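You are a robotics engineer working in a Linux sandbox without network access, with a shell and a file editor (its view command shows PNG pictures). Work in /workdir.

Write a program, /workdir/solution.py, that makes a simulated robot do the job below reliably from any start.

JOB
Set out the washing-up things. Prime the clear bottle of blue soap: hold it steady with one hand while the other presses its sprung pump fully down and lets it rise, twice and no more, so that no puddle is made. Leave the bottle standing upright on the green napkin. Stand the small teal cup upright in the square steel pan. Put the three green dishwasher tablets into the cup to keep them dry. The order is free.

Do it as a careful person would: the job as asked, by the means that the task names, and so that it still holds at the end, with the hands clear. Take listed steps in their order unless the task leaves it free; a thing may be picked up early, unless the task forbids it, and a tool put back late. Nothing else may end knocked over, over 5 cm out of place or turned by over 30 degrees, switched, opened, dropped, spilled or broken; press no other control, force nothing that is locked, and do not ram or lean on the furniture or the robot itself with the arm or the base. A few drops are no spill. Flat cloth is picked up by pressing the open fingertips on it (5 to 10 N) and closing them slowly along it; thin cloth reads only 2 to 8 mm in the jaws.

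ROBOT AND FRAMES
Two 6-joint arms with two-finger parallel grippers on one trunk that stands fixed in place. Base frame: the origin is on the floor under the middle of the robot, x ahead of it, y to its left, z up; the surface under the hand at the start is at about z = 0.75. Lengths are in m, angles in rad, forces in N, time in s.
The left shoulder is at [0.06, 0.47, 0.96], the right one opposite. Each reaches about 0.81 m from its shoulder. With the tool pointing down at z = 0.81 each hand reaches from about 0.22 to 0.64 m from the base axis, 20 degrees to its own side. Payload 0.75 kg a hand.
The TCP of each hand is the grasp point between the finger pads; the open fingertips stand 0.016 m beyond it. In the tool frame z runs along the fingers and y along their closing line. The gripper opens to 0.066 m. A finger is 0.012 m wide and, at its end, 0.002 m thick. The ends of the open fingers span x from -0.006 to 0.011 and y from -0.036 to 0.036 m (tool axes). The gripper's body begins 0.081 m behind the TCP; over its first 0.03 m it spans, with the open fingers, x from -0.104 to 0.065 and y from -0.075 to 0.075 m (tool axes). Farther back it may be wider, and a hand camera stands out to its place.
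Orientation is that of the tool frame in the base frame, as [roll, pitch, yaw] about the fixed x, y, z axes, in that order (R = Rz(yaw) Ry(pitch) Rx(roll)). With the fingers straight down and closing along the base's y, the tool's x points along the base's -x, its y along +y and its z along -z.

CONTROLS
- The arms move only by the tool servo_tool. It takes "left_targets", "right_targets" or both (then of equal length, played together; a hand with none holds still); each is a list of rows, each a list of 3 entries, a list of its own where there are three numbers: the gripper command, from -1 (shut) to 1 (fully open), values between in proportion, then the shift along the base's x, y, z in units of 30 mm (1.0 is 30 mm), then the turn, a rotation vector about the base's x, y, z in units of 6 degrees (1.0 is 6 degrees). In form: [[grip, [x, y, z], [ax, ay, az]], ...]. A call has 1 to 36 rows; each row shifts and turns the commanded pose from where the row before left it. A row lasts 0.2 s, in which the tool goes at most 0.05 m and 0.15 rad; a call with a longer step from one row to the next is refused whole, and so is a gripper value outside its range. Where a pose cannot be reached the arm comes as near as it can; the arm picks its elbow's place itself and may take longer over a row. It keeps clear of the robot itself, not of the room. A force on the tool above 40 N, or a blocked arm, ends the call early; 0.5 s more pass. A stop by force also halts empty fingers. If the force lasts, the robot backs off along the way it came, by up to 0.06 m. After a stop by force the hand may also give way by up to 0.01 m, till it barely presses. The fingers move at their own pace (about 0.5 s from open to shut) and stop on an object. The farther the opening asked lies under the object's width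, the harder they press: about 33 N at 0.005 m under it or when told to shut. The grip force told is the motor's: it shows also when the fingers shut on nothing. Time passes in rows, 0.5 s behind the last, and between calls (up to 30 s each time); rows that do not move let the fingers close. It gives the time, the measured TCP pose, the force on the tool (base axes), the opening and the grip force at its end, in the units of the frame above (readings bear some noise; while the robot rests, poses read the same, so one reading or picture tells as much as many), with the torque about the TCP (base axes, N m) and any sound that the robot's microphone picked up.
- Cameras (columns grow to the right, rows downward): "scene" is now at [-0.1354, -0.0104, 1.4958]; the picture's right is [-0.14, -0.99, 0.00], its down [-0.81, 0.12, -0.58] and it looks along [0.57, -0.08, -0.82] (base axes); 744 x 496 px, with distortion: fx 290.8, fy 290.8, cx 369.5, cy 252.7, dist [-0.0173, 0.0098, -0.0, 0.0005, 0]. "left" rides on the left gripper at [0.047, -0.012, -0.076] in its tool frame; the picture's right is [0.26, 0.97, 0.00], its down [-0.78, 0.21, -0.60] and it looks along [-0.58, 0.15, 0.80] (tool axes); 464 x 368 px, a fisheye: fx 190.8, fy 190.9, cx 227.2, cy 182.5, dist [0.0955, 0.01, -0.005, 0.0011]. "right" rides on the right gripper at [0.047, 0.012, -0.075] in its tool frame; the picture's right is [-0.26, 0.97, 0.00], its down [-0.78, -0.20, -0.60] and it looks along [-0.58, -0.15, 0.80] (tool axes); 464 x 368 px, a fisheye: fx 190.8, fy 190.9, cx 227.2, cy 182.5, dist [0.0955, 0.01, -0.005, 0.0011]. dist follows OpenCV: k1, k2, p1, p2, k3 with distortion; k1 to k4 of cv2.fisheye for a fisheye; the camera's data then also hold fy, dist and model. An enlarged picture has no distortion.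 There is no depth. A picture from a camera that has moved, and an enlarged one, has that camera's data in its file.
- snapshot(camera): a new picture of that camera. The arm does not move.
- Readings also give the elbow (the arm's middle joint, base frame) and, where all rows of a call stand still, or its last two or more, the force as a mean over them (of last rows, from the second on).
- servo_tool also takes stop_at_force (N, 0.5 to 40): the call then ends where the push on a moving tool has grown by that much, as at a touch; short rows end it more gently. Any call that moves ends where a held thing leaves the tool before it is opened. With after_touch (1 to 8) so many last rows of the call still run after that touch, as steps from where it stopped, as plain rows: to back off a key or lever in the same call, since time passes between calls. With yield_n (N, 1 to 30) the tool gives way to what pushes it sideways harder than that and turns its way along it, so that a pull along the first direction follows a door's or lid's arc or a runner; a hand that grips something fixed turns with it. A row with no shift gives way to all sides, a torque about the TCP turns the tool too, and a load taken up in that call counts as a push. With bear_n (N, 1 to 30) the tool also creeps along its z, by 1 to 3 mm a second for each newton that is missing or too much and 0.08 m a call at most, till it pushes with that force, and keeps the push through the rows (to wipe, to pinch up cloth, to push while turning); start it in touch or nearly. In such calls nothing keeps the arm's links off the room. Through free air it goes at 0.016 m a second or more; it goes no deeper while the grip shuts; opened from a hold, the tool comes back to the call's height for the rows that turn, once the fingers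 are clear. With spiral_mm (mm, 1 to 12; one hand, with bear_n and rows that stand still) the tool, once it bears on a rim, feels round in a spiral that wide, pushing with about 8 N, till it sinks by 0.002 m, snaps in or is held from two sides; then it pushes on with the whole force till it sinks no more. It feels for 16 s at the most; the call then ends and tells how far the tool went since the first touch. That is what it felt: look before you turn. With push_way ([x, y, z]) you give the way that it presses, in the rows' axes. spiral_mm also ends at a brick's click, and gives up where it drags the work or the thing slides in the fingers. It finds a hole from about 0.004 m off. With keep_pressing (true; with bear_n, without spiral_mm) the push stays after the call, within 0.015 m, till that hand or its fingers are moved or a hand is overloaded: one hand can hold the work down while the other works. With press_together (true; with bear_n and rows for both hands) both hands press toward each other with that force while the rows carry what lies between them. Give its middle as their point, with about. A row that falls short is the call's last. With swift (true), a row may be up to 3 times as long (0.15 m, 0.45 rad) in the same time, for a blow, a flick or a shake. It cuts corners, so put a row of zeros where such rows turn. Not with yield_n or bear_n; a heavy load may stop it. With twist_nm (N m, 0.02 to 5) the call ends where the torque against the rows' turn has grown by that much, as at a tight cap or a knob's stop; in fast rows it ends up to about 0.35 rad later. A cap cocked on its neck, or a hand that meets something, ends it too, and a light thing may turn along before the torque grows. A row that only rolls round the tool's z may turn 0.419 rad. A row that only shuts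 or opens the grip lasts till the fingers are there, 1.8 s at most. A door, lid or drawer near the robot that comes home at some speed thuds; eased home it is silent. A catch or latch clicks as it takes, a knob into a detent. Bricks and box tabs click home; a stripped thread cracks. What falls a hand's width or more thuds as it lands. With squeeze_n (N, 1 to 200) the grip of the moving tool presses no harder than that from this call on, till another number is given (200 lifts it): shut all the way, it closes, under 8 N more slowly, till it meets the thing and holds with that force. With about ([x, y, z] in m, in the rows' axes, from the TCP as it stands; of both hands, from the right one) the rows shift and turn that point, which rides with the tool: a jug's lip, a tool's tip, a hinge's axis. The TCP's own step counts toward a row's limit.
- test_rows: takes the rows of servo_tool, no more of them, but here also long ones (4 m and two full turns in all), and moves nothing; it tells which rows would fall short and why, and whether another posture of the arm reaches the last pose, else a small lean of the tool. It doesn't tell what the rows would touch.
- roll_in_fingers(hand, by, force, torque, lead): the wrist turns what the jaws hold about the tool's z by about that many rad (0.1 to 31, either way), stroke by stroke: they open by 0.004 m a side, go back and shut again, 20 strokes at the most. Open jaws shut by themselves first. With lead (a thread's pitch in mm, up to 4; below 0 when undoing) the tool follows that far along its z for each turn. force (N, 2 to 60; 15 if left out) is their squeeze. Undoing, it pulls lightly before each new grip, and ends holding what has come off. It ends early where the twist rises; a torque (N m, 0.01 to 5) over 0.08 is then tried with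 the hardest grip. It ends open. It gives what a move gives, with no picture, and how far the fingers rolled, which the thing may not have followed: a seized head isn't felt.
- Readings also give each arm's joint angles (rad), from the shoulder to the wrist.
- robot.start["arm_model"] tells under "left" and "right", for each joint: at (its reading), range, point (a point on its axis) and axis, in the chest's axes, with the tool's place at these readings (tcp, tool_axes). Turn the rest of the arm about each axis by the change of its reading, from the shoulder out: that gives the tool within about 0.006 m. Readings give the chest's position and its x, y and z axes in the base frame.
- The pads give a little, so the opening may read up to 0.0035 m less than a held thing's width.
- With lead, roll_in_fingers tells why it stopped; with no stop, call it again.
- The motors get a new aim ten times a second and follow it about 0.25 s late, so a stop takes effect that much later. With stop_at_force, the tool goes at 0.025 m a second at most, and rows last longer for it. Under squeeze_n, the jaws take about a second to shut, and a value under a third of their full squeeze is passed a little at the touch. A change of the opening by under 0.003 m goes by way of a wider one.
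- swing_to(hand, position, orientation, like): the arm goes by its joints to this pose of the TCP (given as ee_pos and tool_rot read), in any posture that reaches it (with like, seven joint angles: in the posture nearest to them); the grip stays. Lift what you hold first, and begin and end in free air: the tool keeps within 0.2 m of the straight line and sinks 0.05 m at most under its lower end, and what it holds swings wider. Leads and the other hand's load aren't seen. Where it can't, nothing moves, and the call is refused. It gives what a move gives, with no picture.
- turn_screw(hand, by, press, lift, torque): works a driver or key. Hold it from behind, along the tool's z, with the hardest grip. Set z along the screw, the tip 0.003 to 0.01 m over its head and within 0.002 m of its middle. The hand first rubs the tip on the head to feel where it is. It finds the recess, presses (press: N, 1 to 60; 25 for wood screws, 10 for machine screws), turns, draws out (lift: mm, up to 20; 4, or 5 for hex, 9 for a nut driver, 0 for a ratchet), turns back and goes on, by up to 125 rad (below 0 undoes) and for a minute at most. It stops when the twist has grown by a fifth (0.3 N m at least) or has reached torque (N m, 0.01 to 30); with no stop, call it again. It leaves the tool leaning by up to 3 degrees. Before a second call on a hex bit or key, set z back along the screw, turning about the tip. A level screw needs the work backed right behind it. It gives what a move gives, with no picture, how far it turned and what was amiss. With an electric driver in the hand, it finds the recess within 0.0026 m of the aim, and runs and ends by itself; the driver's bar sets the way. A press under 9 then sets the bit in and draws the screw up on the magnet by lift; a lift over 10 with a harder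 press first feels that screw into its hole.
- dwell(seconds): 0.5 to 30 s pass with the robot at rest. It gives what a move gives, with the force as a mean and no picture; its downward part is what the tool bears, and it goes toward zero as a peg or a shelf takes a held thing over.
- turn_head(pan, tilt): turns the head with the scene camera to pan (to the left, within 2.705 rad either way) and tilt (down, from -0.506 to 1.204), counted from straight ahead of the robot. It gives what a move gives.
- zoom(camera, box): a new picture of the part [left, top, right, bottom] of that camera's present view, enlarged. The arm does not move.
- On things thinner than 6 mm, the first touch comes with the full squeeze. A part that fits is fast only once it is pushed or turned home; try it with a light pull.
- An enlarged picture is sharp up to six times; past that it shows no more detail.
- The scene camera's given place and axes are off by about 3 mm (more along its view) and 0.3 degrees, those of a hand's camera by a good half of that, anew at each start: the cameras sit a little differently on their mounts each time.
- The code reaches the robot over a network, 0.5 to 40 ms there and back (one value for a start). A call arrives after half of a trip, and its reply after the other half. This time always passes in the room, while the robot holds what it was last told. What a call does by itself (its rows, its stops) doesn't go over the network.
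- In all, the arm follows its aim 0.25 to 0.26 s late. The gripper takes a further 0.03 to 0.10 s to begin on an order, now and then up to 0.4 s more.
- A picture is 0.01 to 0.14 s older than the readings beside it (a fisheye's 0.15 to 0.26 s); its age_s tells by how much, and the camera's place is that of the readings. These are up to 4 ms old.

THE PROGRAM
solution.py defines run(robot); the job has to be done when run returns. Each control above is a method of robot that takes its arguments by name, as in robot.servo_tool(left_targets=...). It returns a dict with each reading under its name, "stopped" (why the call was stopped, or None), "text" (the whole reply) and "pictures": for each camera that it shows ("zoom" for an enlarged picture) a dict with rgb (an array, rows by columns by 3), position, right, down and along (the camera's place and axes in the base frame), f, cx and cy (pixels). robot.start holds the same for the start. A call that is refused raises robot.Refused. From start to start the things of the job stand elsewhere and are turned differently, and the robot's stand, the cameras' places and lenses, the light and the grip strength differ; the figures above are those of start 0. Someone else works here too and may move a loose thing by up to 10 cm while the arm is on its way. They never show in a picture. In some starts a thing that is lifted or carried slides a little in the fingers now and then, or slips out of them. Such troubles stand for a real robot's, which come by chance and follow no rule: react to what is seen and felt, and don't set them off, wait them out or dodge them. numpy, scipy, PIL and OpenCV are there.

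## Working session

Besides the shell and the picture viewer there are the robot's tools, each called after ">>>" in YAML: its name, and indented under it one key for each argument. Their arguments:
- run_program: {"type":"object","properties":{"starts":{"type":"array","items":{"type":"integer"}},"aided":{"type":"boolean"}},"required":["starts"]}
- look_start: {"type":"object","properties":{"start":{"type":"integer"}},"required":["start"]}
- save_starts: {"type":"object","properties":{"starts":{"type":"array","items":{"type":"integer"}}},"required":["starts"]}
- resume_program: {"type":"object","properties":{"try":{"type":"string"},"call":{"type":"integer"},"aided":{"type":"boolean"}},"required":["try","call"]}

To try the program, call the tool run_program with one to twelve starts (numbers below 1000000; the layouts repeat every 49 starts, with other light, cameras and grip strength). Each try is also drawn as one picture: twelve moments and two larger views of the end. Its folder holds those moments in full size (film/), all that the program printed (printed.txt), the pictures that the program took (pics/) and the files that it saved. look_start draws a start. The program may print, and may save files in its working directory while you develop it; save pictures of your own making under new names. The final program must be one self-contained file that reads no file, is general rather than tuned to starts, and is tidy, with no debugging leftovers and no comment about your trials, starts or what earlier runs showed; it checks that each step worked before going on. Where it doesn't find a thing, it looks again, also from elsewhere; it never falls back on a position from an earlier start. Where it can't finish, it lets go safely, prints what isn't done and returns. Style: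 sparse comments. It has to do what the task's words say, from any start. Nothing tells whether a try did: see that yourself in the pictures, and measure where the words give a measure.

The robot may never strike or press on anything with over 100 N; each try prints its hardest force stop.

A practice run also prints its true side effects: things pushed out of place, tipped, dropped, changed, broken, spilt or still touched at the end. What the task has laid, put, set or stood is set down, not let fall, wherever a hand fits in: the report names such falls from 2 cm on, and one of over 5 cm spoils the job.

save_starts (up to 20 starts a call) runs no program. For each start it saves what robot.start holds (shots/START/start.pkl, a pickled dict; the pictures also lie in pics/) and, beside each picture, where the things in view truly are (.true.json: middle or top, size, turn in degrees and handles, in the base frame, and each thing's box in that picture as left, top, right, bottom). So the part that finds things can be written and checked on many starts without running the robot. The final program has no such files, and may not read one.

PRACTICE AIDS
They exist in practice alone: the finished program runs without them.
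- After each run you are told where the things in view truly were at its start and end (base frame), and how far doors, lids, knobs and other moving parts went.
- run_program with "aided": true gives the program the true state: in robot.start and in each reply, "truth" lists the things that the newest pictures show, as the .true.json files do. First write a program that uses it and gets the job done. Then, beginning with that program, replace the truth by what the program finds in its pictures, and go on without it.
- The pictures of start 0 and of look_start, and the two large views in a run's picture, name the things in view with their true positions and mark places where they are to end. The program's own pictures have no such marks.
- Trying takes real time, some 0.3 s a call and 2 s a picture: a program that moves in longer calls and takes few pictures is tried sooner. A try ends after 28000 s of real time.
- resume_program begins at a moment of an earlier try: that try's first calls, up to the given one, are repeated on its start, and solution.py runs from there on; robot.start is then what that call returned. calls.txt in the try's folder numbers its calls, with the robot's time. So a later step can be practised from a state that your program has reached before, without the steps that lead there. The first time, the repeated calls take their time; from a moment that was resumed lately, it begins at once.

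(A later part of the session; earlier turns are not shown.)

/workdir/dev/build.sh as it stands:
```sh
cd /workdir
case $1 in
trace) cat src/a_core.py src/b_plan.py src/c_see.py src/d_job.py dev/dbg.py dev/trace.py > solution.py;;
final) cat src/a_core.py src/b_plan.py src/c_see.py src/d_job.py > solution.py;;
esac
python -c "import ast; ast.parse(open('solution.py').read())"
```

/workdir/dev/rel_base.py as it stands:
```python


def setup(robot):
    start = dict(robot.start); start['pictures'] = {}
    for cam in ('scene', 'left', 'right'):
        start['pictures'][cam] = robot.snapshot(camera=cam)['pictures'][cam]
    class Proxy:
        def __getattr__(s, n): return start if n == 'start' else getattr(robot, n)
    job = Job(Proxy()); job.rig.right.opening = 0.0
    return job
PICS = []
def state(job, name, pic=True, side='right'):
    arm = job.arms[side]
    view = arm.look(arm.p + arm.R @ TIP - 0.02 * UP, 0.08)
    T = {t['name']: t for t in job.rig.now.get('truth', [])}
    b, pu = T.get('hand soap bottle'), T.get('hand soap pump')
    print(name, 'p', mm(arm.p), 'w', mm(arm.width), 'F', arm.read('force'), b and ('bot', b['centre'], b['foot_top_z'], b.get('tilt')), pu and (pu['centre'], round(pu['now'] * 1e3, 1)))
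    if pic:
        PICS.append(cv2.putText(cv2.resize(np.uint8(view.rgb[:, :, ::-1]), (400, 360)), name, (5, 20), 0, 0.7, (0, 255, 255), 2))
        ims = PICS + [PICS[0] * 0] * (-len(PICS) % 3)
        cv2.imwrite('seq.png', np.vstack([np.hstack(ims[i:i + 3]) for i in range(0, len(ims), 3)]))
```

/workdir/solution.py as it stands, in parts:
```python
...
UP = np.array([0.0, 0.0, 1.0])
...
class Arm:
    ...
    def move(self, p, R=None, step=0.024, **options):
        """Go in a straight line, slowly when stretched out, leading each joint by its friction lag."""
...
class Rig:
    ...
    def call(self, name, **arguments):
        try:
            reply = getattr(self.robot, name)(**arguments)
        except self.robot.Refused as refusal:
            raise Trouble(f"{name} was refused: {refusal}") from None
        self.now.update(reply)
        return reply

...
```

>>> resume_program:
  try: "085_start4040"
  call: 114
  aided: true

```text
start 4040: the program ran to its end; ended at 134 s after 14 calls; force stops 0; side effects: none; picture: runs/086_start4040/film.png
truly, at the start (base frame, m): hand soap bottle middle [0.543, 0.01, 0.828], turned -5.0 degrees; hand soap pump middle [0.543, 0.006, 0.928], slid to -0.0 (shut 0.0, open 0.013); green napkin middle [0.52, -0.21, 0.75], its own corners [[0.647, -0.041, 0.75], [0.35, -0.083, 0.75], [0.392, -0.38, 0.75], [0.689, -0.338, 0.75]], 100% lying open; brush cup middle [0.4, 0.3, 0.788], turned 180.0 degrees; cakepan top [0.55, 0.19, 0.754], turned 180.0 degrees; dishwasher tablet middle [0.417, 0.158, 0.758], turned 67.0 degrees; dishwasher tablet middle [0.314, 0.154, 0.758], turned 38.0 degrees; dishwasher tablet middle [0.321, 0.076, 0.758], turned -99.0 degrees; bunch of keys middle [0.4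, -0.23, 0.754], turned -150.0 degrees; cake pan middle [0.55, 0.19, 0.772], turned 180.0 degrees
truly, at the end (base frame, m): hand soap bottle middle [0.514, -0.207, 0.829], turned 16.0 degrees; hand soap pump middle [0.516, -0.211, 0.929], slid to -0.0 (shut 0.0, open 0.013); green napkin middle [0.519, -0.211, 0.75], its own corners [[0.647, -0.042, 0.75], [0.351, -0.083, 0.75], [0.392, -0.379, 0.75], [0.689, -0.338, 0.75]], 100% lying open; brush cup middle [0.4, 0.3, 0.788], turned 180.0 degrees; cakepan top [0.55, 0.19, 0.754], turned 180.0 degrees; dishwasher tablet middle [0.417, 0.158, 0.758], turned 67.0 degrees; dishwasher tablet middle [0.314, 0.154, 0.758], turned 38.0 degrees; dishwasher tablet middle [0.321, 0.076, 0.758], turned -99.0 degrees; bunch of keys middle [0.4, -0.23, 0.754], turned -150.0 degrees; cork coaster middle [0.8, -0.17, 0.753], turned 180.0 degrees; orange middle [0.784, 0.021, 0.793], turned -180.0 degrees; fruit bowl middle [0.82, 0.01, 0.788], turned 180.0 degrees; apple middle [0.856, 0.003, 0.793], turned 178.0 degrees; cake pan middle [0.55, 0.19, 0.772], turned 180.0 degrees
truly, parts that move: hand soap pump slides from 0 (shut) to 13 (open) mm: -0 at the start, -0 to 13 on the way, -0 at the end
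R [[2.0, -91.0, -41.0], [-100.0, -0.0, -5.0], [4.0, 41.0, -91.0]]
held p [ 517.6 -208.9  924.5] w 38.1 F [-1.8 -1.   1.8] ('bot', [0.526, -0.212, 0.834], [0.753, 0.915], 3) ([0.521, -0.215, 0.934], -0.0)
open p [ 517.5 -208.6  924.2] w 60.2 F [-5.1 -2.9  1.6] ('bot', [0.514, -0.207, 0.829], [0.75, 0.907], 0) ([0.516, -0.211, 0.929], -0.0)
wait p [ 517.5 -208.5  924.1] w 60.2 F [-1.7 -2.1  2.2] ('bot', [0.514, -0.207, 0.829], [0.75, 0.907], 0) ([0.516, -0.211, 0.929], -0.0)
up0 p [ 517.5 -207.7  930.9] w 60.2 F [-2.5 -0.4 -7.6] ('bot', [0.514, -0.207, 0.829], [0.75, 0.907], 0) ([0.516, -0.211, 0.929], -0.0)
up1 p [ 517.3 -208.   940.5] w 60.2 F [-0.6  0.3 -8.5] ('bot', [0.514, -0.207, 0.829], [0.75, 0.907], 0) ([0.516, -0.211, 0.929], -0.0)
up2 p [ 518.1 -207.4  951.9] w 60.2 F [ 0.5 -0.6 -8.4] ('bot', [0.514, -0.207, 0.829], [0.75, 0.907], 0) ([0.516, -0.211, 0.929], -0.0)
```

View /workdir/runs/086_start4040/seq.png

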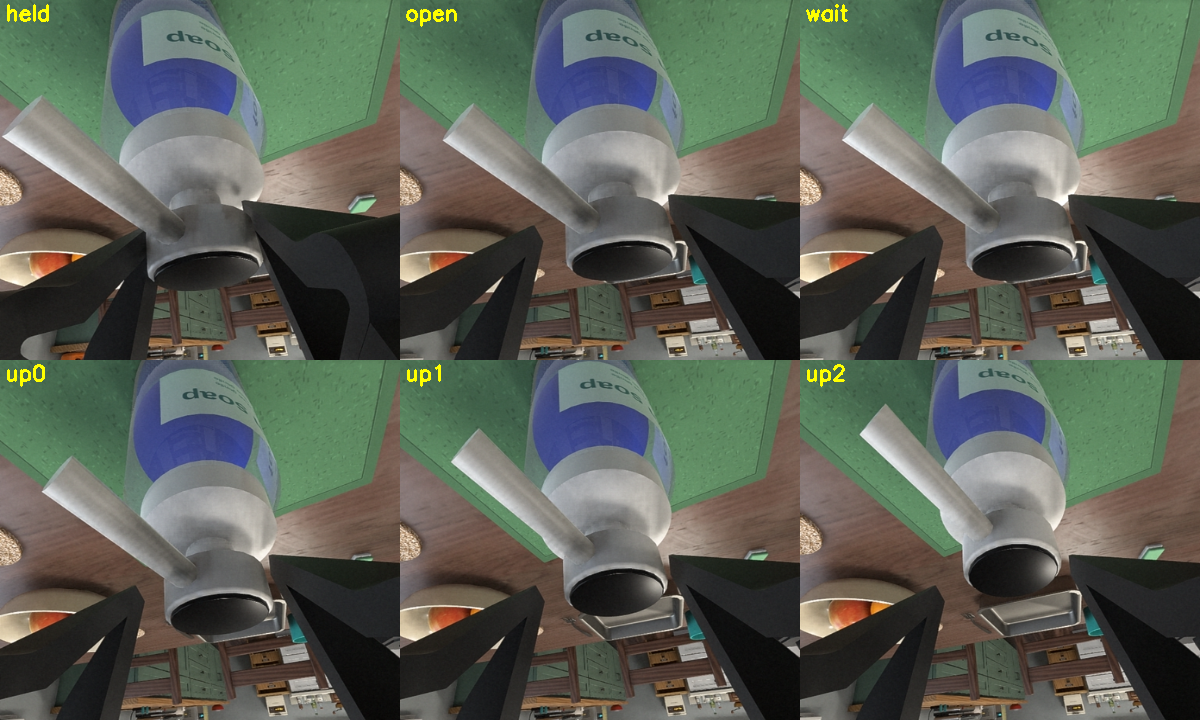

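```bash
cd /workdir; sh dev/build.sh trace; cat dev/rel_base.py >> solution.py; cat >> solution.py <<'EOF'
def run(robot):
    job = setup(robot); arm = job.rig.right; arm.opening = 0.06
    state(job, 'open')
    job.rig.call('dwell', seconds=1.0); state(job, 'wait')
    for i in range(4):
        arm.move(arm.p + 0.012 * UP); state(job, 'up%d' % i)
EOF
```

```text
(no output)
```

>>> resume_program:
  try: "085_start4040"
  call: 115
  aided: true

```text
start 4040: the program ran to its end; ended at 135 s after 14 calls; force stops 0; side effects: hand soap pump is still touched; picture: runs/087_start4040/film.png
truly, at the start (base frame, m): hand soap bottle middle [0.543, 0.01, 0.828], turned -5.0 degrees; hand soap pump middle [0.543, 0.006, 0.928], slid to -0.0 (shut 0.0, open 0.013); green napkin middle [0.52, -0.21, 0.75], its own corners [[0.647, -0.041, 0.75], [0.35, -0.083, 0.75], [0.392, -0.38, 0.75], [0.689, -0.338, 0.75]], 100% lying open; brush cup middle [0.4, 0.3, 0.788], turned 180.0 degrees; cakepan top [0.55, 0.19, 0.754], turned 180.0 degrees; dishwasher tablet middle [0.417, 0.158, 0.758], turned 67.0 degrees; dishwasher tablet middle [0.314, 0.154, 0.758], turned 38.0 degrees; dishwasher tablet middle [0.321, 0.076, 0.758], turned -99.0 degrees; bunch of keys middle [0.4, -0.23, 0.754], turned -150.0 degrees; cake pan middle [0.55, 0.19, 0.772], turned 180.0 degrees
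truly, at the end (base frame, m): hand soap bottle middle [0.488, -0.202, 0.864], turned 21.0 degrees; hand soap pump middle [0.51, -0.21, 0.961], slid to -0.0 (shut 0.0, open 0.013); green napkin middle [0.519, -0.21, 0.75], its own corners [[0.647, -0.041, 0.75], [0.351, -0.083, 0.75], [0.392, -0.379, 0.75], [0.689, -0.338, 0.75]], 100% lying open; brush cup middle [0.4, 0.3, 0.788], turned 180.0 degrees; cakepan top [0.55, 0.19, 0.754], turned 180.0 degrees; dishwasher tablet middle [0.417, 0.158, 0.758], turned 67.0 degrees; dishwasher tablet middle [0.314, 0.154, 0.758], turned 38.0 degrees; dishwasher tablet middle [0.321, 0.076, 0.758], turned -99.0 degrees; bunch of keys middle [0.4, -0.23, 0.754], turned -150.0 degrees; cork coaster middle [0.8, -0.17, 0.753], turned 180.0 degrees; orange middle [0.784, 0.021, 0.793], turned -180.0 degrees; fruit bowl middle [0.82, 0.01, 0.788], turned 180.0 degrees; apple middle [0.856, 0.003, 0.793], turned 178.0 degrees; cake pan middle [0.55, 0.19, 0.772], turned 180.0 degrees
truly, parts that move: hand soap pump slides from 0 (shut) to 13 (open) mm: -0 at the start, -0 to -0 on the way, -0 at the end
open p [ 517.4 -208.   923.9] w 60.2 F [ 1.9 -0.3  3.3] ('bot', [0.505, -0.206, 0.831], [0.749, 0.913], 4) ([0.512, -0.211, 0.93], -0.0)
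wait p [ 517.2 -207.9  923.6] w 60.2 F [ 2.2 -0.9  2.1] ('bot', [0.504, -0.206, 0.831], [0.749, 0.912], 3) ([0.512, -0.211, 0.93], -0.0)
up0 p [ 516.4 -208.2  928.9] w 60.2 F [-5.2 -2.5 -9.9] ('bot', [0.488, -0.203, 0.835], [0.747, 0.924], 12) ([0.511, -0.211, 0.932], -0.0)
up1 p [ 516.  -208.6  934.7] w 60.2 F [ -0.6  -0.1 -11.8] ('bot', [0.486, -0.203, 0.842], [0.753, 0.93], 13) ([0.51, -0.211, 0.938], -0.0)
up2 p [ 516.4 -208.3  944.9] w 60.2 F [  0.6   0.5 -11.9] ('bot', [0.487, -0.202, 0.852], [0.763, 0.941], 13) ([0.51, -0.211, 0.949], -0.0)
up3 p [ 517.  -208.   957.1] w 60.2 F [  0.1   0.5 -11.9] ('bot', [0.488, -0.202, 0.864], [0.776, 0.952], 12) ([0.51, -0.21, 0.961], -0.0)
```

View /workdir/runs/087_start4040/seq.png

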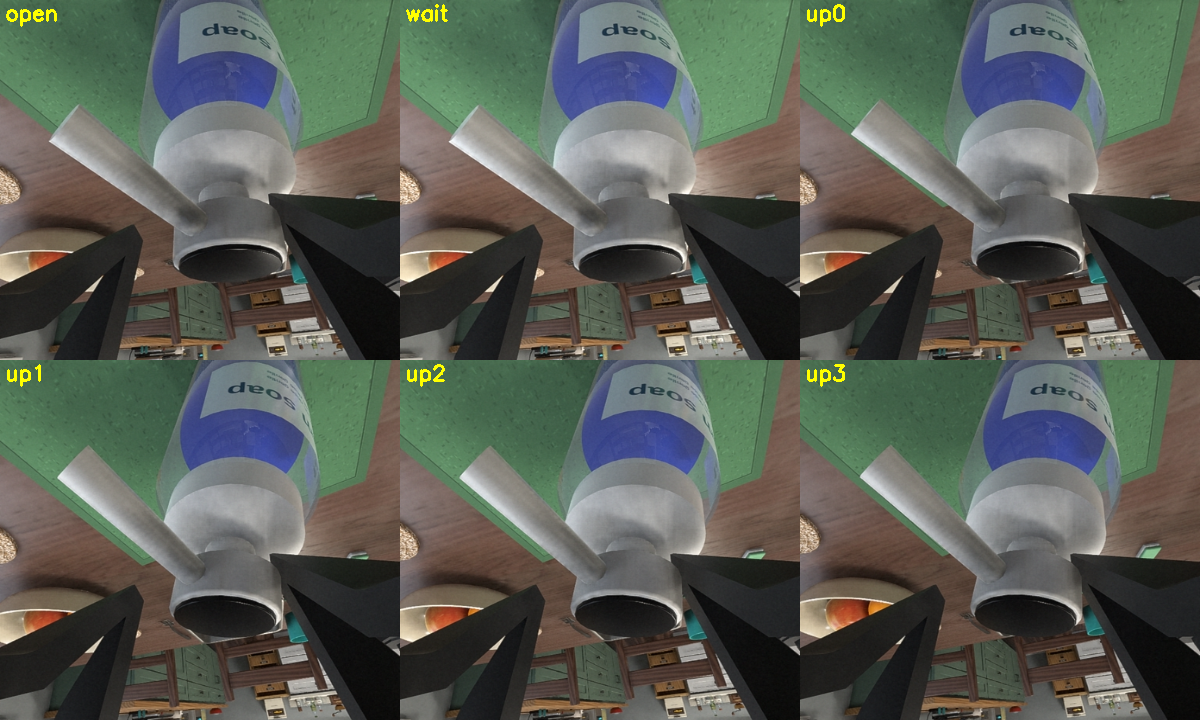

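```bash
cd /workdir && ls && wc -l src/* && cat src/a_core.py
```

```text
dev
pics
runs
shots
solution.py
src
start0
  574 src/a_core.py
  363 src/b_plan.py
  193 src/c_see.py
  420 src/d_job.py
 1550 total
"""Prime the soap bottle, stand it on the napkin, put the tablets in the cup and the cup in the pan."""
from collections import namedtuple
from copy import copy
from functools import lru_cache, partial
from itertools import islice, product

import cv2
import numpy as np
from scipy.ndimage import gaussian_filter1d, map_coordinates
from scipy.spatial import cKDTree
from scipy.spatial.transform import Rotation

TABLE = 0.75
UP = np.array([0.0, 0.0, 1.0])
DEG = np.pi / 180


class Trouble(Exception):
    """A step did not work out; the caller looks again and retries."""


def norm(v):
    return float(np.linalg.norm(v))


def wrap(angle, period=2 * np.pi):
    return (angle + period / 2) % period - period / 2


def level(azimuth):
    return np.array([np.cos(azimuth), np.sin(azimuth), 0.0])


def bearing(v):
    return float(np.arctan2(v[1], v[0]))


def at_height(p, z):
    return np.array([p[0], p[1], z])


def turn(vector):
    return Rotation.from_rotvec(vector).as_matrix()


def turn_of(R):
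    return Rotation.from_matrix(R).as_rotvec()


def about(axis, angle):
    c, s = np.cos(angle), np.sin(angle)
    i, j = (axis + 1) % 3, (axis + 2) % 3
    R = np.eye(3)
    R[i, i], R[i, j], R[j, i], R[j, j] = c, -s, s, c
    return R


# ---------------------------------------------------------------- arms

SHOULDER = {"left": np.array([0.06, 0.47, 0.96]), "right": np.array([0.06, -0.47, 0.96])}
MIRROR = {"left": -1, "right": 1}
UPPER_ARM, FOREARM, HAND, ELBOW_BEND = 0.3059, 0.3, 0.1998, 0.1974
JOINT_LOW = np.array([-3.05, -1.81, 0.04, -3.05, -1.83, -3.05])
JOINT_HIGH = np.array([3.05, 1.22, 3.10, 3.05, 2.19, 3.05])
FRICTION_LAG = np.array([0.0035, 0.019, 0.010, 0.006, 0.006, 0.006])
LEVEL_TOOL = np.array([[0.0, 0.0, 1.0], [0.0, 1.0, 0.0], [-1.0, 0.0, 0.0]])
OPEN = 0.066
TIP = np.array([0.004, 0.0, 0.0155])


def tool(azimuth, pitch, roll=0.0):
    """Fingers along the azimuth, pitched down from level; with roll pi the camera is on top."""
    return about(2, azimuth) @ about(1, pitch) @ LEVEL_TOOL @ about(2, roll)


def forward(side, q):
    s = MIRROR[side]
    upper, fore = q[1] + ELBOW_BEND, q[1] + q[2]
    waist = about(2, s * q[0])
    wrist = waist @ [UPPER_ARM * np.sin(upper) + FOREARM * np.sin(fore), 0,
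                     UPPER_ARM * np.cos(upper) + FOREARM * np.cos(fore)]
    R = waist @ about(1, fore - np.pi / 2) @ about(0, s * q[3]) @ about(1, q[4]) @ about(0, s * q[5]) @ LEVEL_TOOL
    return SHOULDER[side] + wrist + HAND * R[:, 2], R


def stretch(side, p, R):
    return norm(p - HAND * R[:, 2] - SHOULDER[side])


def inverse(side, p, R, bend):
    """Joint angles for a tool pose, with the wrist bent down (+1) or up (-1)."""
    s = MIRROR[side]
    w = p - HAND * R[:, 2] - SHOULDER[side]
    span = min(norm(w), UPPER_ARM + FOREARM - 1e-4)
    slope = np.arctan2(np.hypot(w[0], w[1]), w[2])
    upper = slope - np.arccos((UPPER_ARM ** 2 + span ** 2 - FOREARM ** 2) / (2 * UPPER_ARM * span))
    fore = slope + np.arccos((FOREARM ** 2 + span ** 2 - UPPER_ARM ** 2) / (2 * FOREARM * span))
    M = (about(2, bearing(w)) @ about(1, fore - np.pi / 2)).T @ R @ LEVEL_TOOL.T
    return np.array([s * bearing(w), upper - ELBOW_BEND, fore - upper + ELBOW_BEND,
                     s * np.arctan2(bend * M[1, 0], -bend * M[2, 0]), bend * np.arccos(np.clip(M[0, 0], -1, 1)),
                     s * np.arctan2(bend * M[0, 1], bend * M[0, 2])])


def finger(width, sign, *sections):
    """Points round a finger at some distances from its tip, in tool axes."""
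    return np.array([[x, sign * (width / 2 + y), TIP[2] - d] for d in sections
                     for x in np.linspace(-0.0006 - 0.36 * d, 0.0089 + 0.205 * d, 3)
                     for y in (0.09 * d, 0.0025 + 0.4 * d)])


class Arm:
    def __init__(self, rig, side):
        self.rig, self.side = rig, side
        self.lag = np.zeros(6)
        self.opening = OPEN
        self.mount = np.zeros(3)
        self.load = None

    def read(self, name):
        return np.array(self.rig.now[f"{self.side}_{name}"], float)

    @property
    def p(self):
        return self.read("ee_pos")

    @property
    def R(self):
        return Rotation.from_euler("xyz", self.read("tool_rot")).as_matrix()

    @property
    def q(self):
        return np.delete(self.read("joint angles"), 2)

    @property
    def bend(self):
        return 1 if self.q[4] > 0 else -1

    @property
    def width(self):
        return float(self.read("grip_width"))

    @property
    def empty(self):
        return self.width < 0.001

    def send(self, rows, **options):
        """Play rows, and keep track of where each joint stands within its friction play."""
        before = self.q
        p, R = forward(self.side, before + self.lag)
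        for _, shift, spin in rows:
            p, R = p + 0.03 * np.array(shift), turn(6 * DEG * np.array(spin)) @ R
        stopped = self.rig.call("servo_tool", **{self.side + "_targets": rows}, **options)["stopped"]
        play = wrap(inverse(self.side, p, R, self.bend) - self.q)
        self.lag = np.zeros(6) if stopped else np.clip(play, -FRICTION_LAG, FRICTION_LAG)
        return stopped

    def row(self, shift=(0, 0, 0), spin=(0, 0, 0)):
        grip = float(np.clip(2 * self.opening / OPEN - 1, -1, 1))
        return [grip, [float(v) / 0.03 for v in shift], [float(v) / (6 * DEG) for v in spin]]

    def move(self, p, R=None, step=0.024, **options):
        """Go in a straight line, slowly when stretched out, leading each joint by its friction lag."""
        p0, R0 = self.p, self.R
        spin = np.zeros(3) if R is None else turn_of(R @ R0.T)
        count = int(np.ceil(max(norm(p - p0) / step, norm(spin) / 0.1, 1)))
        q, lag = inverse(self.side, p0, R0, self.bend), self.lag
        aim = forward(self.side, q + lag)
        rows = []
        for t in np.arange(1, count + 1) / count:
            q, before = inverse(self.side, p0 + t * (p - p0), turn(t * spin) @ R0, self.bend), q
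            change = wrap(q - before)
            lag, old_lag = np.where(np.abs(change) > 0.002 / count, np.sign(change) * FRICTION_LAG, lag), lag
            aim, last = forward(self.side, q + lag), aim
            shift, twist = aim[0] - last[0], turn_of(aim[1] @ last[1].T)
            haste = np.abs(change + lag - old_lag)[1:3].max() / (0.01 + 2 * max(0, 0.56 - stretch(self.side, *last)))
            parts = int(np.ceil(max(norm(shift) / 0.045, norm(twist) / 0.14, haste, 1)))
            rows += [self.row(shift / parts, twist / parts)] * parts
        for i in range(0, len(rows), 36):
            stopped = self.send(rows[i:i + 36], **options)
            if stopped:
                return stopped
        self.lag = lag
        return None

    def go(self, p, R=None, step=0.024, within=None):
        """A move through free air, corrected until the reading is close enough, but never downward."""
        R = self.R if R is None else R
        for _ in range(3):
            stopped = self.move(p, R, step)
            if stopped:
                raise Trouble(f"the {self.side} arm was stopped: {stopped}")
            p = at_height(p, max(p[2], self.p[2]))
            if within is None or norm(self.p - p) < within:
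                return

    def swing(self, goal):
        """Go by the joints to these angles, in short hops so that the way is known."""
        start = self.q
        stops = np.linspace(start, goal, int(np.abs(goal - start).max() / 1.2) + 2)
        for before, q in zip(stops, stops[1:]):
            self.hop(before, q)
        self.lag = np.sign(goal - start) * FRICTION_LAG

    def hop(self, start, goal):
        """A refused hop is halved, and one too short for that is made as a straight move."""
        p, R = forward(self.side, goal)
        try:
            reply = self.rig.call("swing_to", hand=self.side, position=p.tolist(), like=np.insert(goal, 2, 0).tolist(),
                                  orientation=Rotation.from_matrix(R).as_euler("xyz").tolist())
        except Trouble:
            if np.abs(goal - start).max() < 0.15:
                self.go(p, R)
            else:
                self.hop(start, (start + goal) / 2)
                self.hop((start + goal) / 2, goal)
            return
        if reply["stopped"]:
            raise Trouble(f"the {self.side} arm was stopped: {reply['stopped']}")

    def press(self, force, seconds=2.0, **options):
        """Creep straight down until the tool bears with this force."""
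        return self.send([self.row()] * round(seconds / 0.2), bear_n=force, push_way=[0, 0, -1], **options)

    def rise(self, height):
        """Lift by at least this much, also when the command lies below the tool after a push."""
        goal = self.p[2] + height
        for _ in range(12):
            missing = goal - self.p[2]
            if missing < 0.002:
                return
            self.send([self.row(UP * (missing + 0.006) / 3)] * 3)
        raise Trouble(f"the {self.side} arm does not rise")

    def sink(self, z):
        """Come down to this height in short steps, so as not to pass it."""
        for _ in range(int((self.p[2] - z) / 0.002) + 3):
            if self.p[2] < z + 0.001 or self.empty:
                return
            self.send([self.row(-0.002 * UP)])

    def jaws(self, opening, **options):
        self.opening = opening
        self.send([self.row()], **options)
        return self.width

    def look(self, target, radius):
        """An enlarged picture of a ball round the target, with the fingers masked out."""
        view = self.rig.zoom(self.side, self.camera(), target, radius)
        view.position = view.position - self.R @ self.mount
        for sign in (-1, 1):
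            view.hide(finger(self.width, sign, 0, 0.06) @ self.R.T + self.p)
        if self.load is not None:
            view.hide(self.load @ self.R.T + self.p)
        return view

    def camera(self):
        start = self.rig.start
        view = View(start["pictures"][self.side])
        R = self.R @ Rotation.from_euler("xyz", start[self.side + "_tool_rot"]).as_matrix().T
        view.position = self.p + R @ (view.position - start[self.side + "_ee_pos"])
        view.axes = R @ view.axes
        return view

    def find_mount(self):
        """The camera sits a little off its given place; the fingertips in its picture show how far."""
        view = self.rig.zoom(self.side, self.camera(), self.p + self.R @ TIP, 0.055)

        def shape(x):
            return [Part((finger(self.width, sign, *span) + x) @ self.R.T + self.p, feature, hiders)
                    for span, feature, pair in (((0, 0.045), "black", ([2], [3])), ((0.044, 0.05), None, ([], [])))
                    for sign, hiders in zip((1, -1), pair)]

        guesses = 0.003 * np.vstack([np.zeros(3), np.eye(3), -np.eye(3)])
        fits = [fit(view, shape, guess, [0.003] * 3, (14, 8, 4, 2)) for guess in guesses]
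        x, quality = max(fits, key=lambda result: result[1])
        if quality > 0.7 and norm(x) < 0.008:
            self.mount = x


class Rig:
    def __init__(self, robot):
        self.robot = robot
        self.start = robot.start
        self.now = dict(robot.start)
        self.scene = View(robot.start["pictures"]["scene"])
        self.left, self.right = Arm(self, "left"), Arm(self, "right")

    def call(self, name, **arguments):
        try:
            reply = getattr(self.robot, name)(**arguments)
        except self.robot.Refused as refusal:
            raise Trouble(f"{name} was refused: {refusal}") from None
        self.now.update(reply)
        return reply

    def zoom(self, name, camera, target, radius):
        ball = np.vstack([np.eye(3), -np.eye(3)]) @ camera.axes.T * radius + target
        return self.enlarge(name, camera, ball[[0, 1, 3, 4]])

    def enlarge(self, name, camera, points):
        uv = camera.project(points)
        low = np.clip(uv.min(0), 0, camera.size - 40)
        high = np.clip(uv.max(0), low + 30, camera.size - 1)
        return View(self.call("zoom", camera=name, box=[int(v) for v in (*low, *high)])["pictures"]["zoom"])


# ---------------------------------------------------------------- pictures

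Part = namedtuple("Part", "points feature hiders", defaults=(None, ()))


class View:
    def __init__(self, picture):
        self.rgb = np.asarray(picture["rgb"], np.float32)
        self.size = np.array(self.rgb.shape[1::-1])
        self.position = np.array(picture["position"], float)
        u, _, v = np.linalg.svd(np.column_stack([picture[k] for k in ("right", "down", "along")]))
        self.axes = u @ v
        self.f = np.array([picture["f"], picture.get("fy", picture["f"])])
        self.centre = np.array([picture["cx"], picture["cy"]])
        self.model, self.dist = picture.get("model"), picture.get("dist")
        self.hidden = np.zeros(self.rgb.shape[:2], bool)
        self.features = {}

    def project(self, points):
        x, y, z = ((np.atleast_2d(points) - self.position) @ self.axes).T
        if self.model == "fisheye":
            r = np.hypot(x, y) + 1e-12
            angle = np.arctan2(r, z)
            scale = angle * np.polyval([*self.dist[::-1], 1], angle ** 2) / r
        else:
            scale = 1 / np.maximum(z, 0.005)
            if self.model:
                scale = scale * np.polyval([self.dist[1], self.dist[0], 1], (x * x + y * y) * scale ** 2)
        return np.column_stack([x * scale, y * scale]) * self.f + self.centre

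    def on_plane(self, uv, z):
        """Where pixels of an enlarged picture meet the level plane at z."""
        uv = np.atleast_2d(uv)
        rays = np.column_stack([(uv - self.centre) / self.f, np.ones(len(uv))]) @ self.axes.T
        return self.position + rays * ((z - self.position[2]) / rays[:, 2:])

    def pixels(self, length, at):
        return length * self.f[0] / max((at - self.position) @ self.axes[:, 2], 0.02)

    def covered(self, points, border=4):
        """The pixels within the points' outline, and a border round it."""
        hull = cv2.convexHull(np.round(self.project(points)).astype(np.int32))
        mask = cv2.fillConvexPoly(np.zeros(self.hidden.shape, np.uint8), hull, 1)
        return cv2.polylines(mask, [hull], True, 1, 2 * border + 1) > 0

    def hide(self, points):
        self.hidden |= self.covered(points)

    def shows(self, uv):
        x, y = np.clip(np.round(uv).astype(int), 0, self.size - 1).T
        return (uv > 3).all(1) & (uv < self.size - 4).all(1) & ~self.hidden[y, x]

    def feature(self, name):
        if name not in self.features:
            self.features[name] = cv2.GaussianBlur(colour(self.rgb, name), (0, 0), 0.8)
        return self.features[name]


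def colour(rgb, name):
    """How much each pixel looks like the named surface."""
    r, g, b = np.moveaxis(rgb, -1, 0)
    total = r + g + b + 30
    if name == "white":
        return 0.5 * np.log(np.minimum(np.minimum(r, g), b) + 40)
    if name == "black":
        return -0.5 * np.log(np.maximum(np.maximum(r, g), b) + 40)
    if name == "blue":
        return 2 * (b - np.maximum(r, g)) / total
    if name == "teal":
        return np.minimum((g + b - 2 * r) / total, 0.25)
    if name == "green":
        return 2 * (2 * g - r - b) / total
    if name == "green or white":
        return 0.3 * np.log(g + 40) + 2 * np.minimum((g - r) / total, 0.04)
    raise ValueError(name)


def sample(image, uv):
    return map_coordinates(image, [uv[..., 1], uv[..., 0]], order=1, mode="nearest")


def outline(view, parts, index, gap):
    """Evenly spaced visible points on a convex part's outline: corner pairs, shares, pixels and normals."""
    uv = view.project(parts[index].points)
    a = cv2.convexHull(uv.astype(np.float32), returnPoints=False).ravel()
    b = np.roll(a, -1)
    side = uv[b] - uv[a]
    length = np.hypot(*side.T) + 1e-9
    end = np.cumsum(length)
    along = np.arange(gap / 2, end[-1], max(gap, end[-1] / 400))
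    k = np.searchsorted(end, along)
    share = (1 - (end[k] - along) / length[k])[:, None]
    pixel = uv[a[k]] + share * side[k]
    normal = side[k][:, ::-1] * [1, -1] / length[k, None]
    normal *= np.sign(np.sum((pixel - uv[a].mean(0)) * normal))
    keep = view.shows(pixel)
    for hider in parts[index].hiders:
        hull = cv2.convexHull(view.project(parts[hider].points).astype(np.float32))
        keep &= np.array([cv2.pointPolygonTest(hull, tuple(map(float, p)), True) < -3 for p in pixel], bool)
    return a[k][keep], b[k][keep], share[keep], pixel[keep], normal[keep]


def edges(image, pixel, normal, reach):
    """How far along each normal the image steps down most, and whether it clearly does."""
    offset = np.arange(-reach - 1.5, reach + 1.6, 0.5)
    line = pixel[:, None] + offset[:, None] * normal[:, None]
    aside = (normal[:, ::-1] * [1.5, -1.5])[:, None]
    profile = (sample(image, line) + sample(image, line + aside) + sample(image, line - aside)) / 3
    drop, offset = profile[:, :-4] - profile[:, 4:], offset[2:-2]
    peak = (drop[:, 1:-1] >= drop[:, :-2]) & (drop[:, 1:-1] > drop[:, 2:])
    score = np.where(peak, drop[:, 1:-1], 0) * np.exp(-0.5 * (offset[1:-1] / reach) ** 2)
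    rows, k = np.arange(len(pixel)), score.argmax(1) + 1
    before, here, after = drop[rows, k - 1], drop[rows, k], drop[rows, k + 1]
    distance = offset[k] + 0.25 * (before - after) / np.minimum(before - 2 * here + after, -1e-9)
    return distance, (score.max(1) > 0) & (here > 0.03)


def fit(view, shape, x0, sigma, reaches=(10, 6, 3, 2), gap=4):
    """Fit the outlines of shape(x) to the picture. Gives x and the share of the outline that was found."""
    x0, sigma = np.array(x0, float), np.array(sigma, float)
    x = x0.copy()
    for reach in reaches:
        parts, found, total = shape(x), [], 0
        for i, part in enumerate(parts):
            if part.feature:
                a, b, share, pixel, normal = outline(view, parts, i, gap)
                total += len(a)
                if len(a):
                    distance, ok = edges(view.feature(part.feature), pixel, normal, reach)
                    found.append((i, a[ok], b[ok], share[ok], normal[ok], (pixel + distance[:, None] * normal)[ok]))
        if sum(len(f[1]) for f in found) < 8:
            return x, 0.0

        def misfit(y):
            now = shape(y)
            return np.concatenate([
                np.sum((view.project(now[i].points[a] * (1 - share) + now[i].points[b] * share) - edge) * normal, 1)
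                for i, a, b, share, normal, edge in found])

        for _ in range(4):
            r = misfit(x)
            J = np.column_stack([(misfit(x + 0.01 * e) - r) / 0.01 for e in np.diag(sigma)])
            weight = 1 / (1 + (r / max(0.7, reach / 4)) ** 2) / 9
            H = J.T @ (J * weight[:, None]) + np.eye(len(x))
            x = x - sigma * np.linalg.solve(H, J.T @ (weight * r) + (x - x0) / sigma)
    return x, float(np.sum(np.abs(misfit(x)) < 1.5) / total)


def search(view, parts, reach, depths=(1,)):
    """For each depth, the shift across the view that lays the parts' outlines best on the picture; the best first."""
    middle = parts[0].points.mean(0)
    span = int(min(view.pixels(reach, middle), 150)) // 2 * 2 + 2
    shifts = np.arange(-span, span + 1, 2)
    nearness = 1 - 0.15 * (shifts[:, None] ** 2 + shifts ** 2) / span ** 2
    slopes = {name: [np.pad(g * ~view.hidden, span)
                     for g in np.gradient(cv2.GaussianBlur(view.feature(name), (0, 0), 2))]
              for name in {part.feature for part in parts} - {None}}
    found = []
    for depth in depths:
        away = (middle - view.position) * (depth - 1)
        moved = [part._replace(points=part.points + away) for part in parts]
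        score, count = np.zeros(nearness.shape), 10
        for i, part in enumerate(moved):
            if part.feature:
                pixel, normal = outline(view, moved, i, 6)[3:]
                for (x, y), (nx, ny) in zip(np.round(pixel).astype(int), normal):
                    gy, gx = (g[y:y + 2 * span + 1:2, x:x + 2 * span + 1:2] for g in slopes[part.feature])
                    score += np.clip(-(gx * nx + gy * ny) - 0.5 * np.abs(gx * ny - gy * nx), 0, 0.02)
                count += len(pixel)
        score *= nearness / count
        row, column = np.unravel_index(score.argmax(), score.shape)
        found.append((score.max(), away + view.axes[:, :2] @ shifts[[column, row]] / view.pixels(1, middle + away)))
    return [shift for _, shift in sorted(found, key=lambda result: -result[0])]


def locate(view, shape, x0, sigma, reach):
    """The pose of a thing within reach of x0; None if its outline is not found."""
    steps = int(np.clip(reach / norm(x0[:3] - view.position) / 0.04, 2, 5))
    for shift in search(view, shape(x0), reach, 1 + 0.05 * np.arange(-steps, steps + 1)):
        x, quality = fit(view, shape, x0 + pose(shift), sigma)
        if quality > 0.5:
            return x
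    return None


# ---------------------------------------------------------------- the things
# A pose is [x, y, z, lean about x, lean about y, yaw] of the collar's middle, the cup's rim or a tablet's top.

COLLAR_Z, BOTTLE_RADIUS, BOTTLE_TOP, PUMP_TOP, STROKE, SPOUT = 0.144, 0.039, 0.013, 0.05, 0.013, 0.062
CUP_HEIGHT, CUP_RADIUS = 0.075, 0.0317
TABLET = np.array([0.036, 0.026, 0.016])
TABLET_SIZES = (TABLET, TABLET[[0, 2, 1]], TABLET[[1, 2, 0]])  # flat, on edge, on end
PAN_HALF, PAN_HEIGHT, NAPKIN_HALF = 0.105, 0.045, 0.15


def ring(radius, z):
    angle = np.arange(40) * np.pi / 20
    return np.column_stack([radius * np.cos(angle), radius * np.sin(angle), np.full(40, z)])


def drum(radius, low, high):
    return np.vstack([ring(radius, low), ring(radius, high)])


def rounded(a, b, radius, z):
    angle = ((np.arange(4)[:, None] + np.linspace(0, 1, 5)) * np.pi / 2).ravel()
    corner = np.repeat([[1, 1], [-1, 1], [-1, -1], [1, -1]], 5, 0) * [a - radius, b - radius]
    return np.column_stack([corner + radius * np.column_stack([np.cos(angle), np.sin(angle)]), np.full(20, z)])


def frame(x):
    return turn([x[3], x[4], 0]) @ about(2, x[5])


def placed(parts, x):
    R = frame(x)
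    return [part._replace(points=part.points @ R.T + x[:3]) for part in parts]


def pose(p, yaw=0.0):
    return np.array([*p, 0, 0, yaw], float)


NOZZLE = np.vstack([ring(0.0055, 0.02), ring(0.0045, 0.061)])[:, [2, 0, 1]] + [0, 0, 0.038]
BOTTLE_PARTS = [Part(drum(0.031, -0.008, 0.009), "white", [1, 4, 6]),
                Part(drum(0.021, 0.031, 0.0475), "white", [0, 2, 4, 6]),
                Part(drum(0.0186, 0.0478, 0.0488), "black"),
                Part(drum(0.0367, -0.1405, -0.0805), "blue", [0, 1, 6]),
                Part(drum(0.011, 0.009, 0.031)),
                Part(ring(0.031, 0.009), "white", [1, 4, 6]),
                Part(NOZZLE)]
CUP_PARTS = [Part(np.vstack([ring(CUP_RADIUS - 0.001, 0), ring(CUP_RADIUS, -0.002),
                             ring(0.0278, -0.072), ring(0.026, -CUP_HEIGHT)]), "teal")]
TABLET_PARTS = [Part(np.vstack([rounded(0.0165, 0.0114, 0.0015, 0), rounded(0.018, 0.0129, 0.003, -0.002),
                                rounded(0.018, 0.0129, 0.003, -0.004)]), "green")]


def bottle_shape(x):
    """A seventh number is how far the pump is down."""
    down = x[6] * UP if len(x) > 6 else 0
    return placed([part._replace(points=part.points - down) if i in (1, 2, 6) else part
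                   for i, part in enumerate(BOTTLE_PARTS)], x)


def cup_shape(x):
    return placed(CUP_PARTS, x)


def tablet_shape(x):
    return placed(TABLET_PARTS, x)


def tablet_size(tablet):
    return min(TABLET_SIZES, key=lambda size: abs(TABLE + size[2] - tablet[2]))


def box_shape(size, feature, x):
    """A tablet's whole outline, for one that does not show a clear green top."""
    a, b, height = size - 0.001
    return placed([Part(np.vstack([rounded(a / 2, b / 2, 0.003, -0.0005 - z) for z in (0, height)]), feature)], x)


def pan_shape(x):
    return placed([Part(rounded(PAN_HALF, PAN_HALF, 0.02, 0), "white")], x)


def napkin_shape(x):
    return placed([Part(rounded(NAPKIN_HALF, NAPKIN_HALF, 0.001, 0), "green")], x)
```

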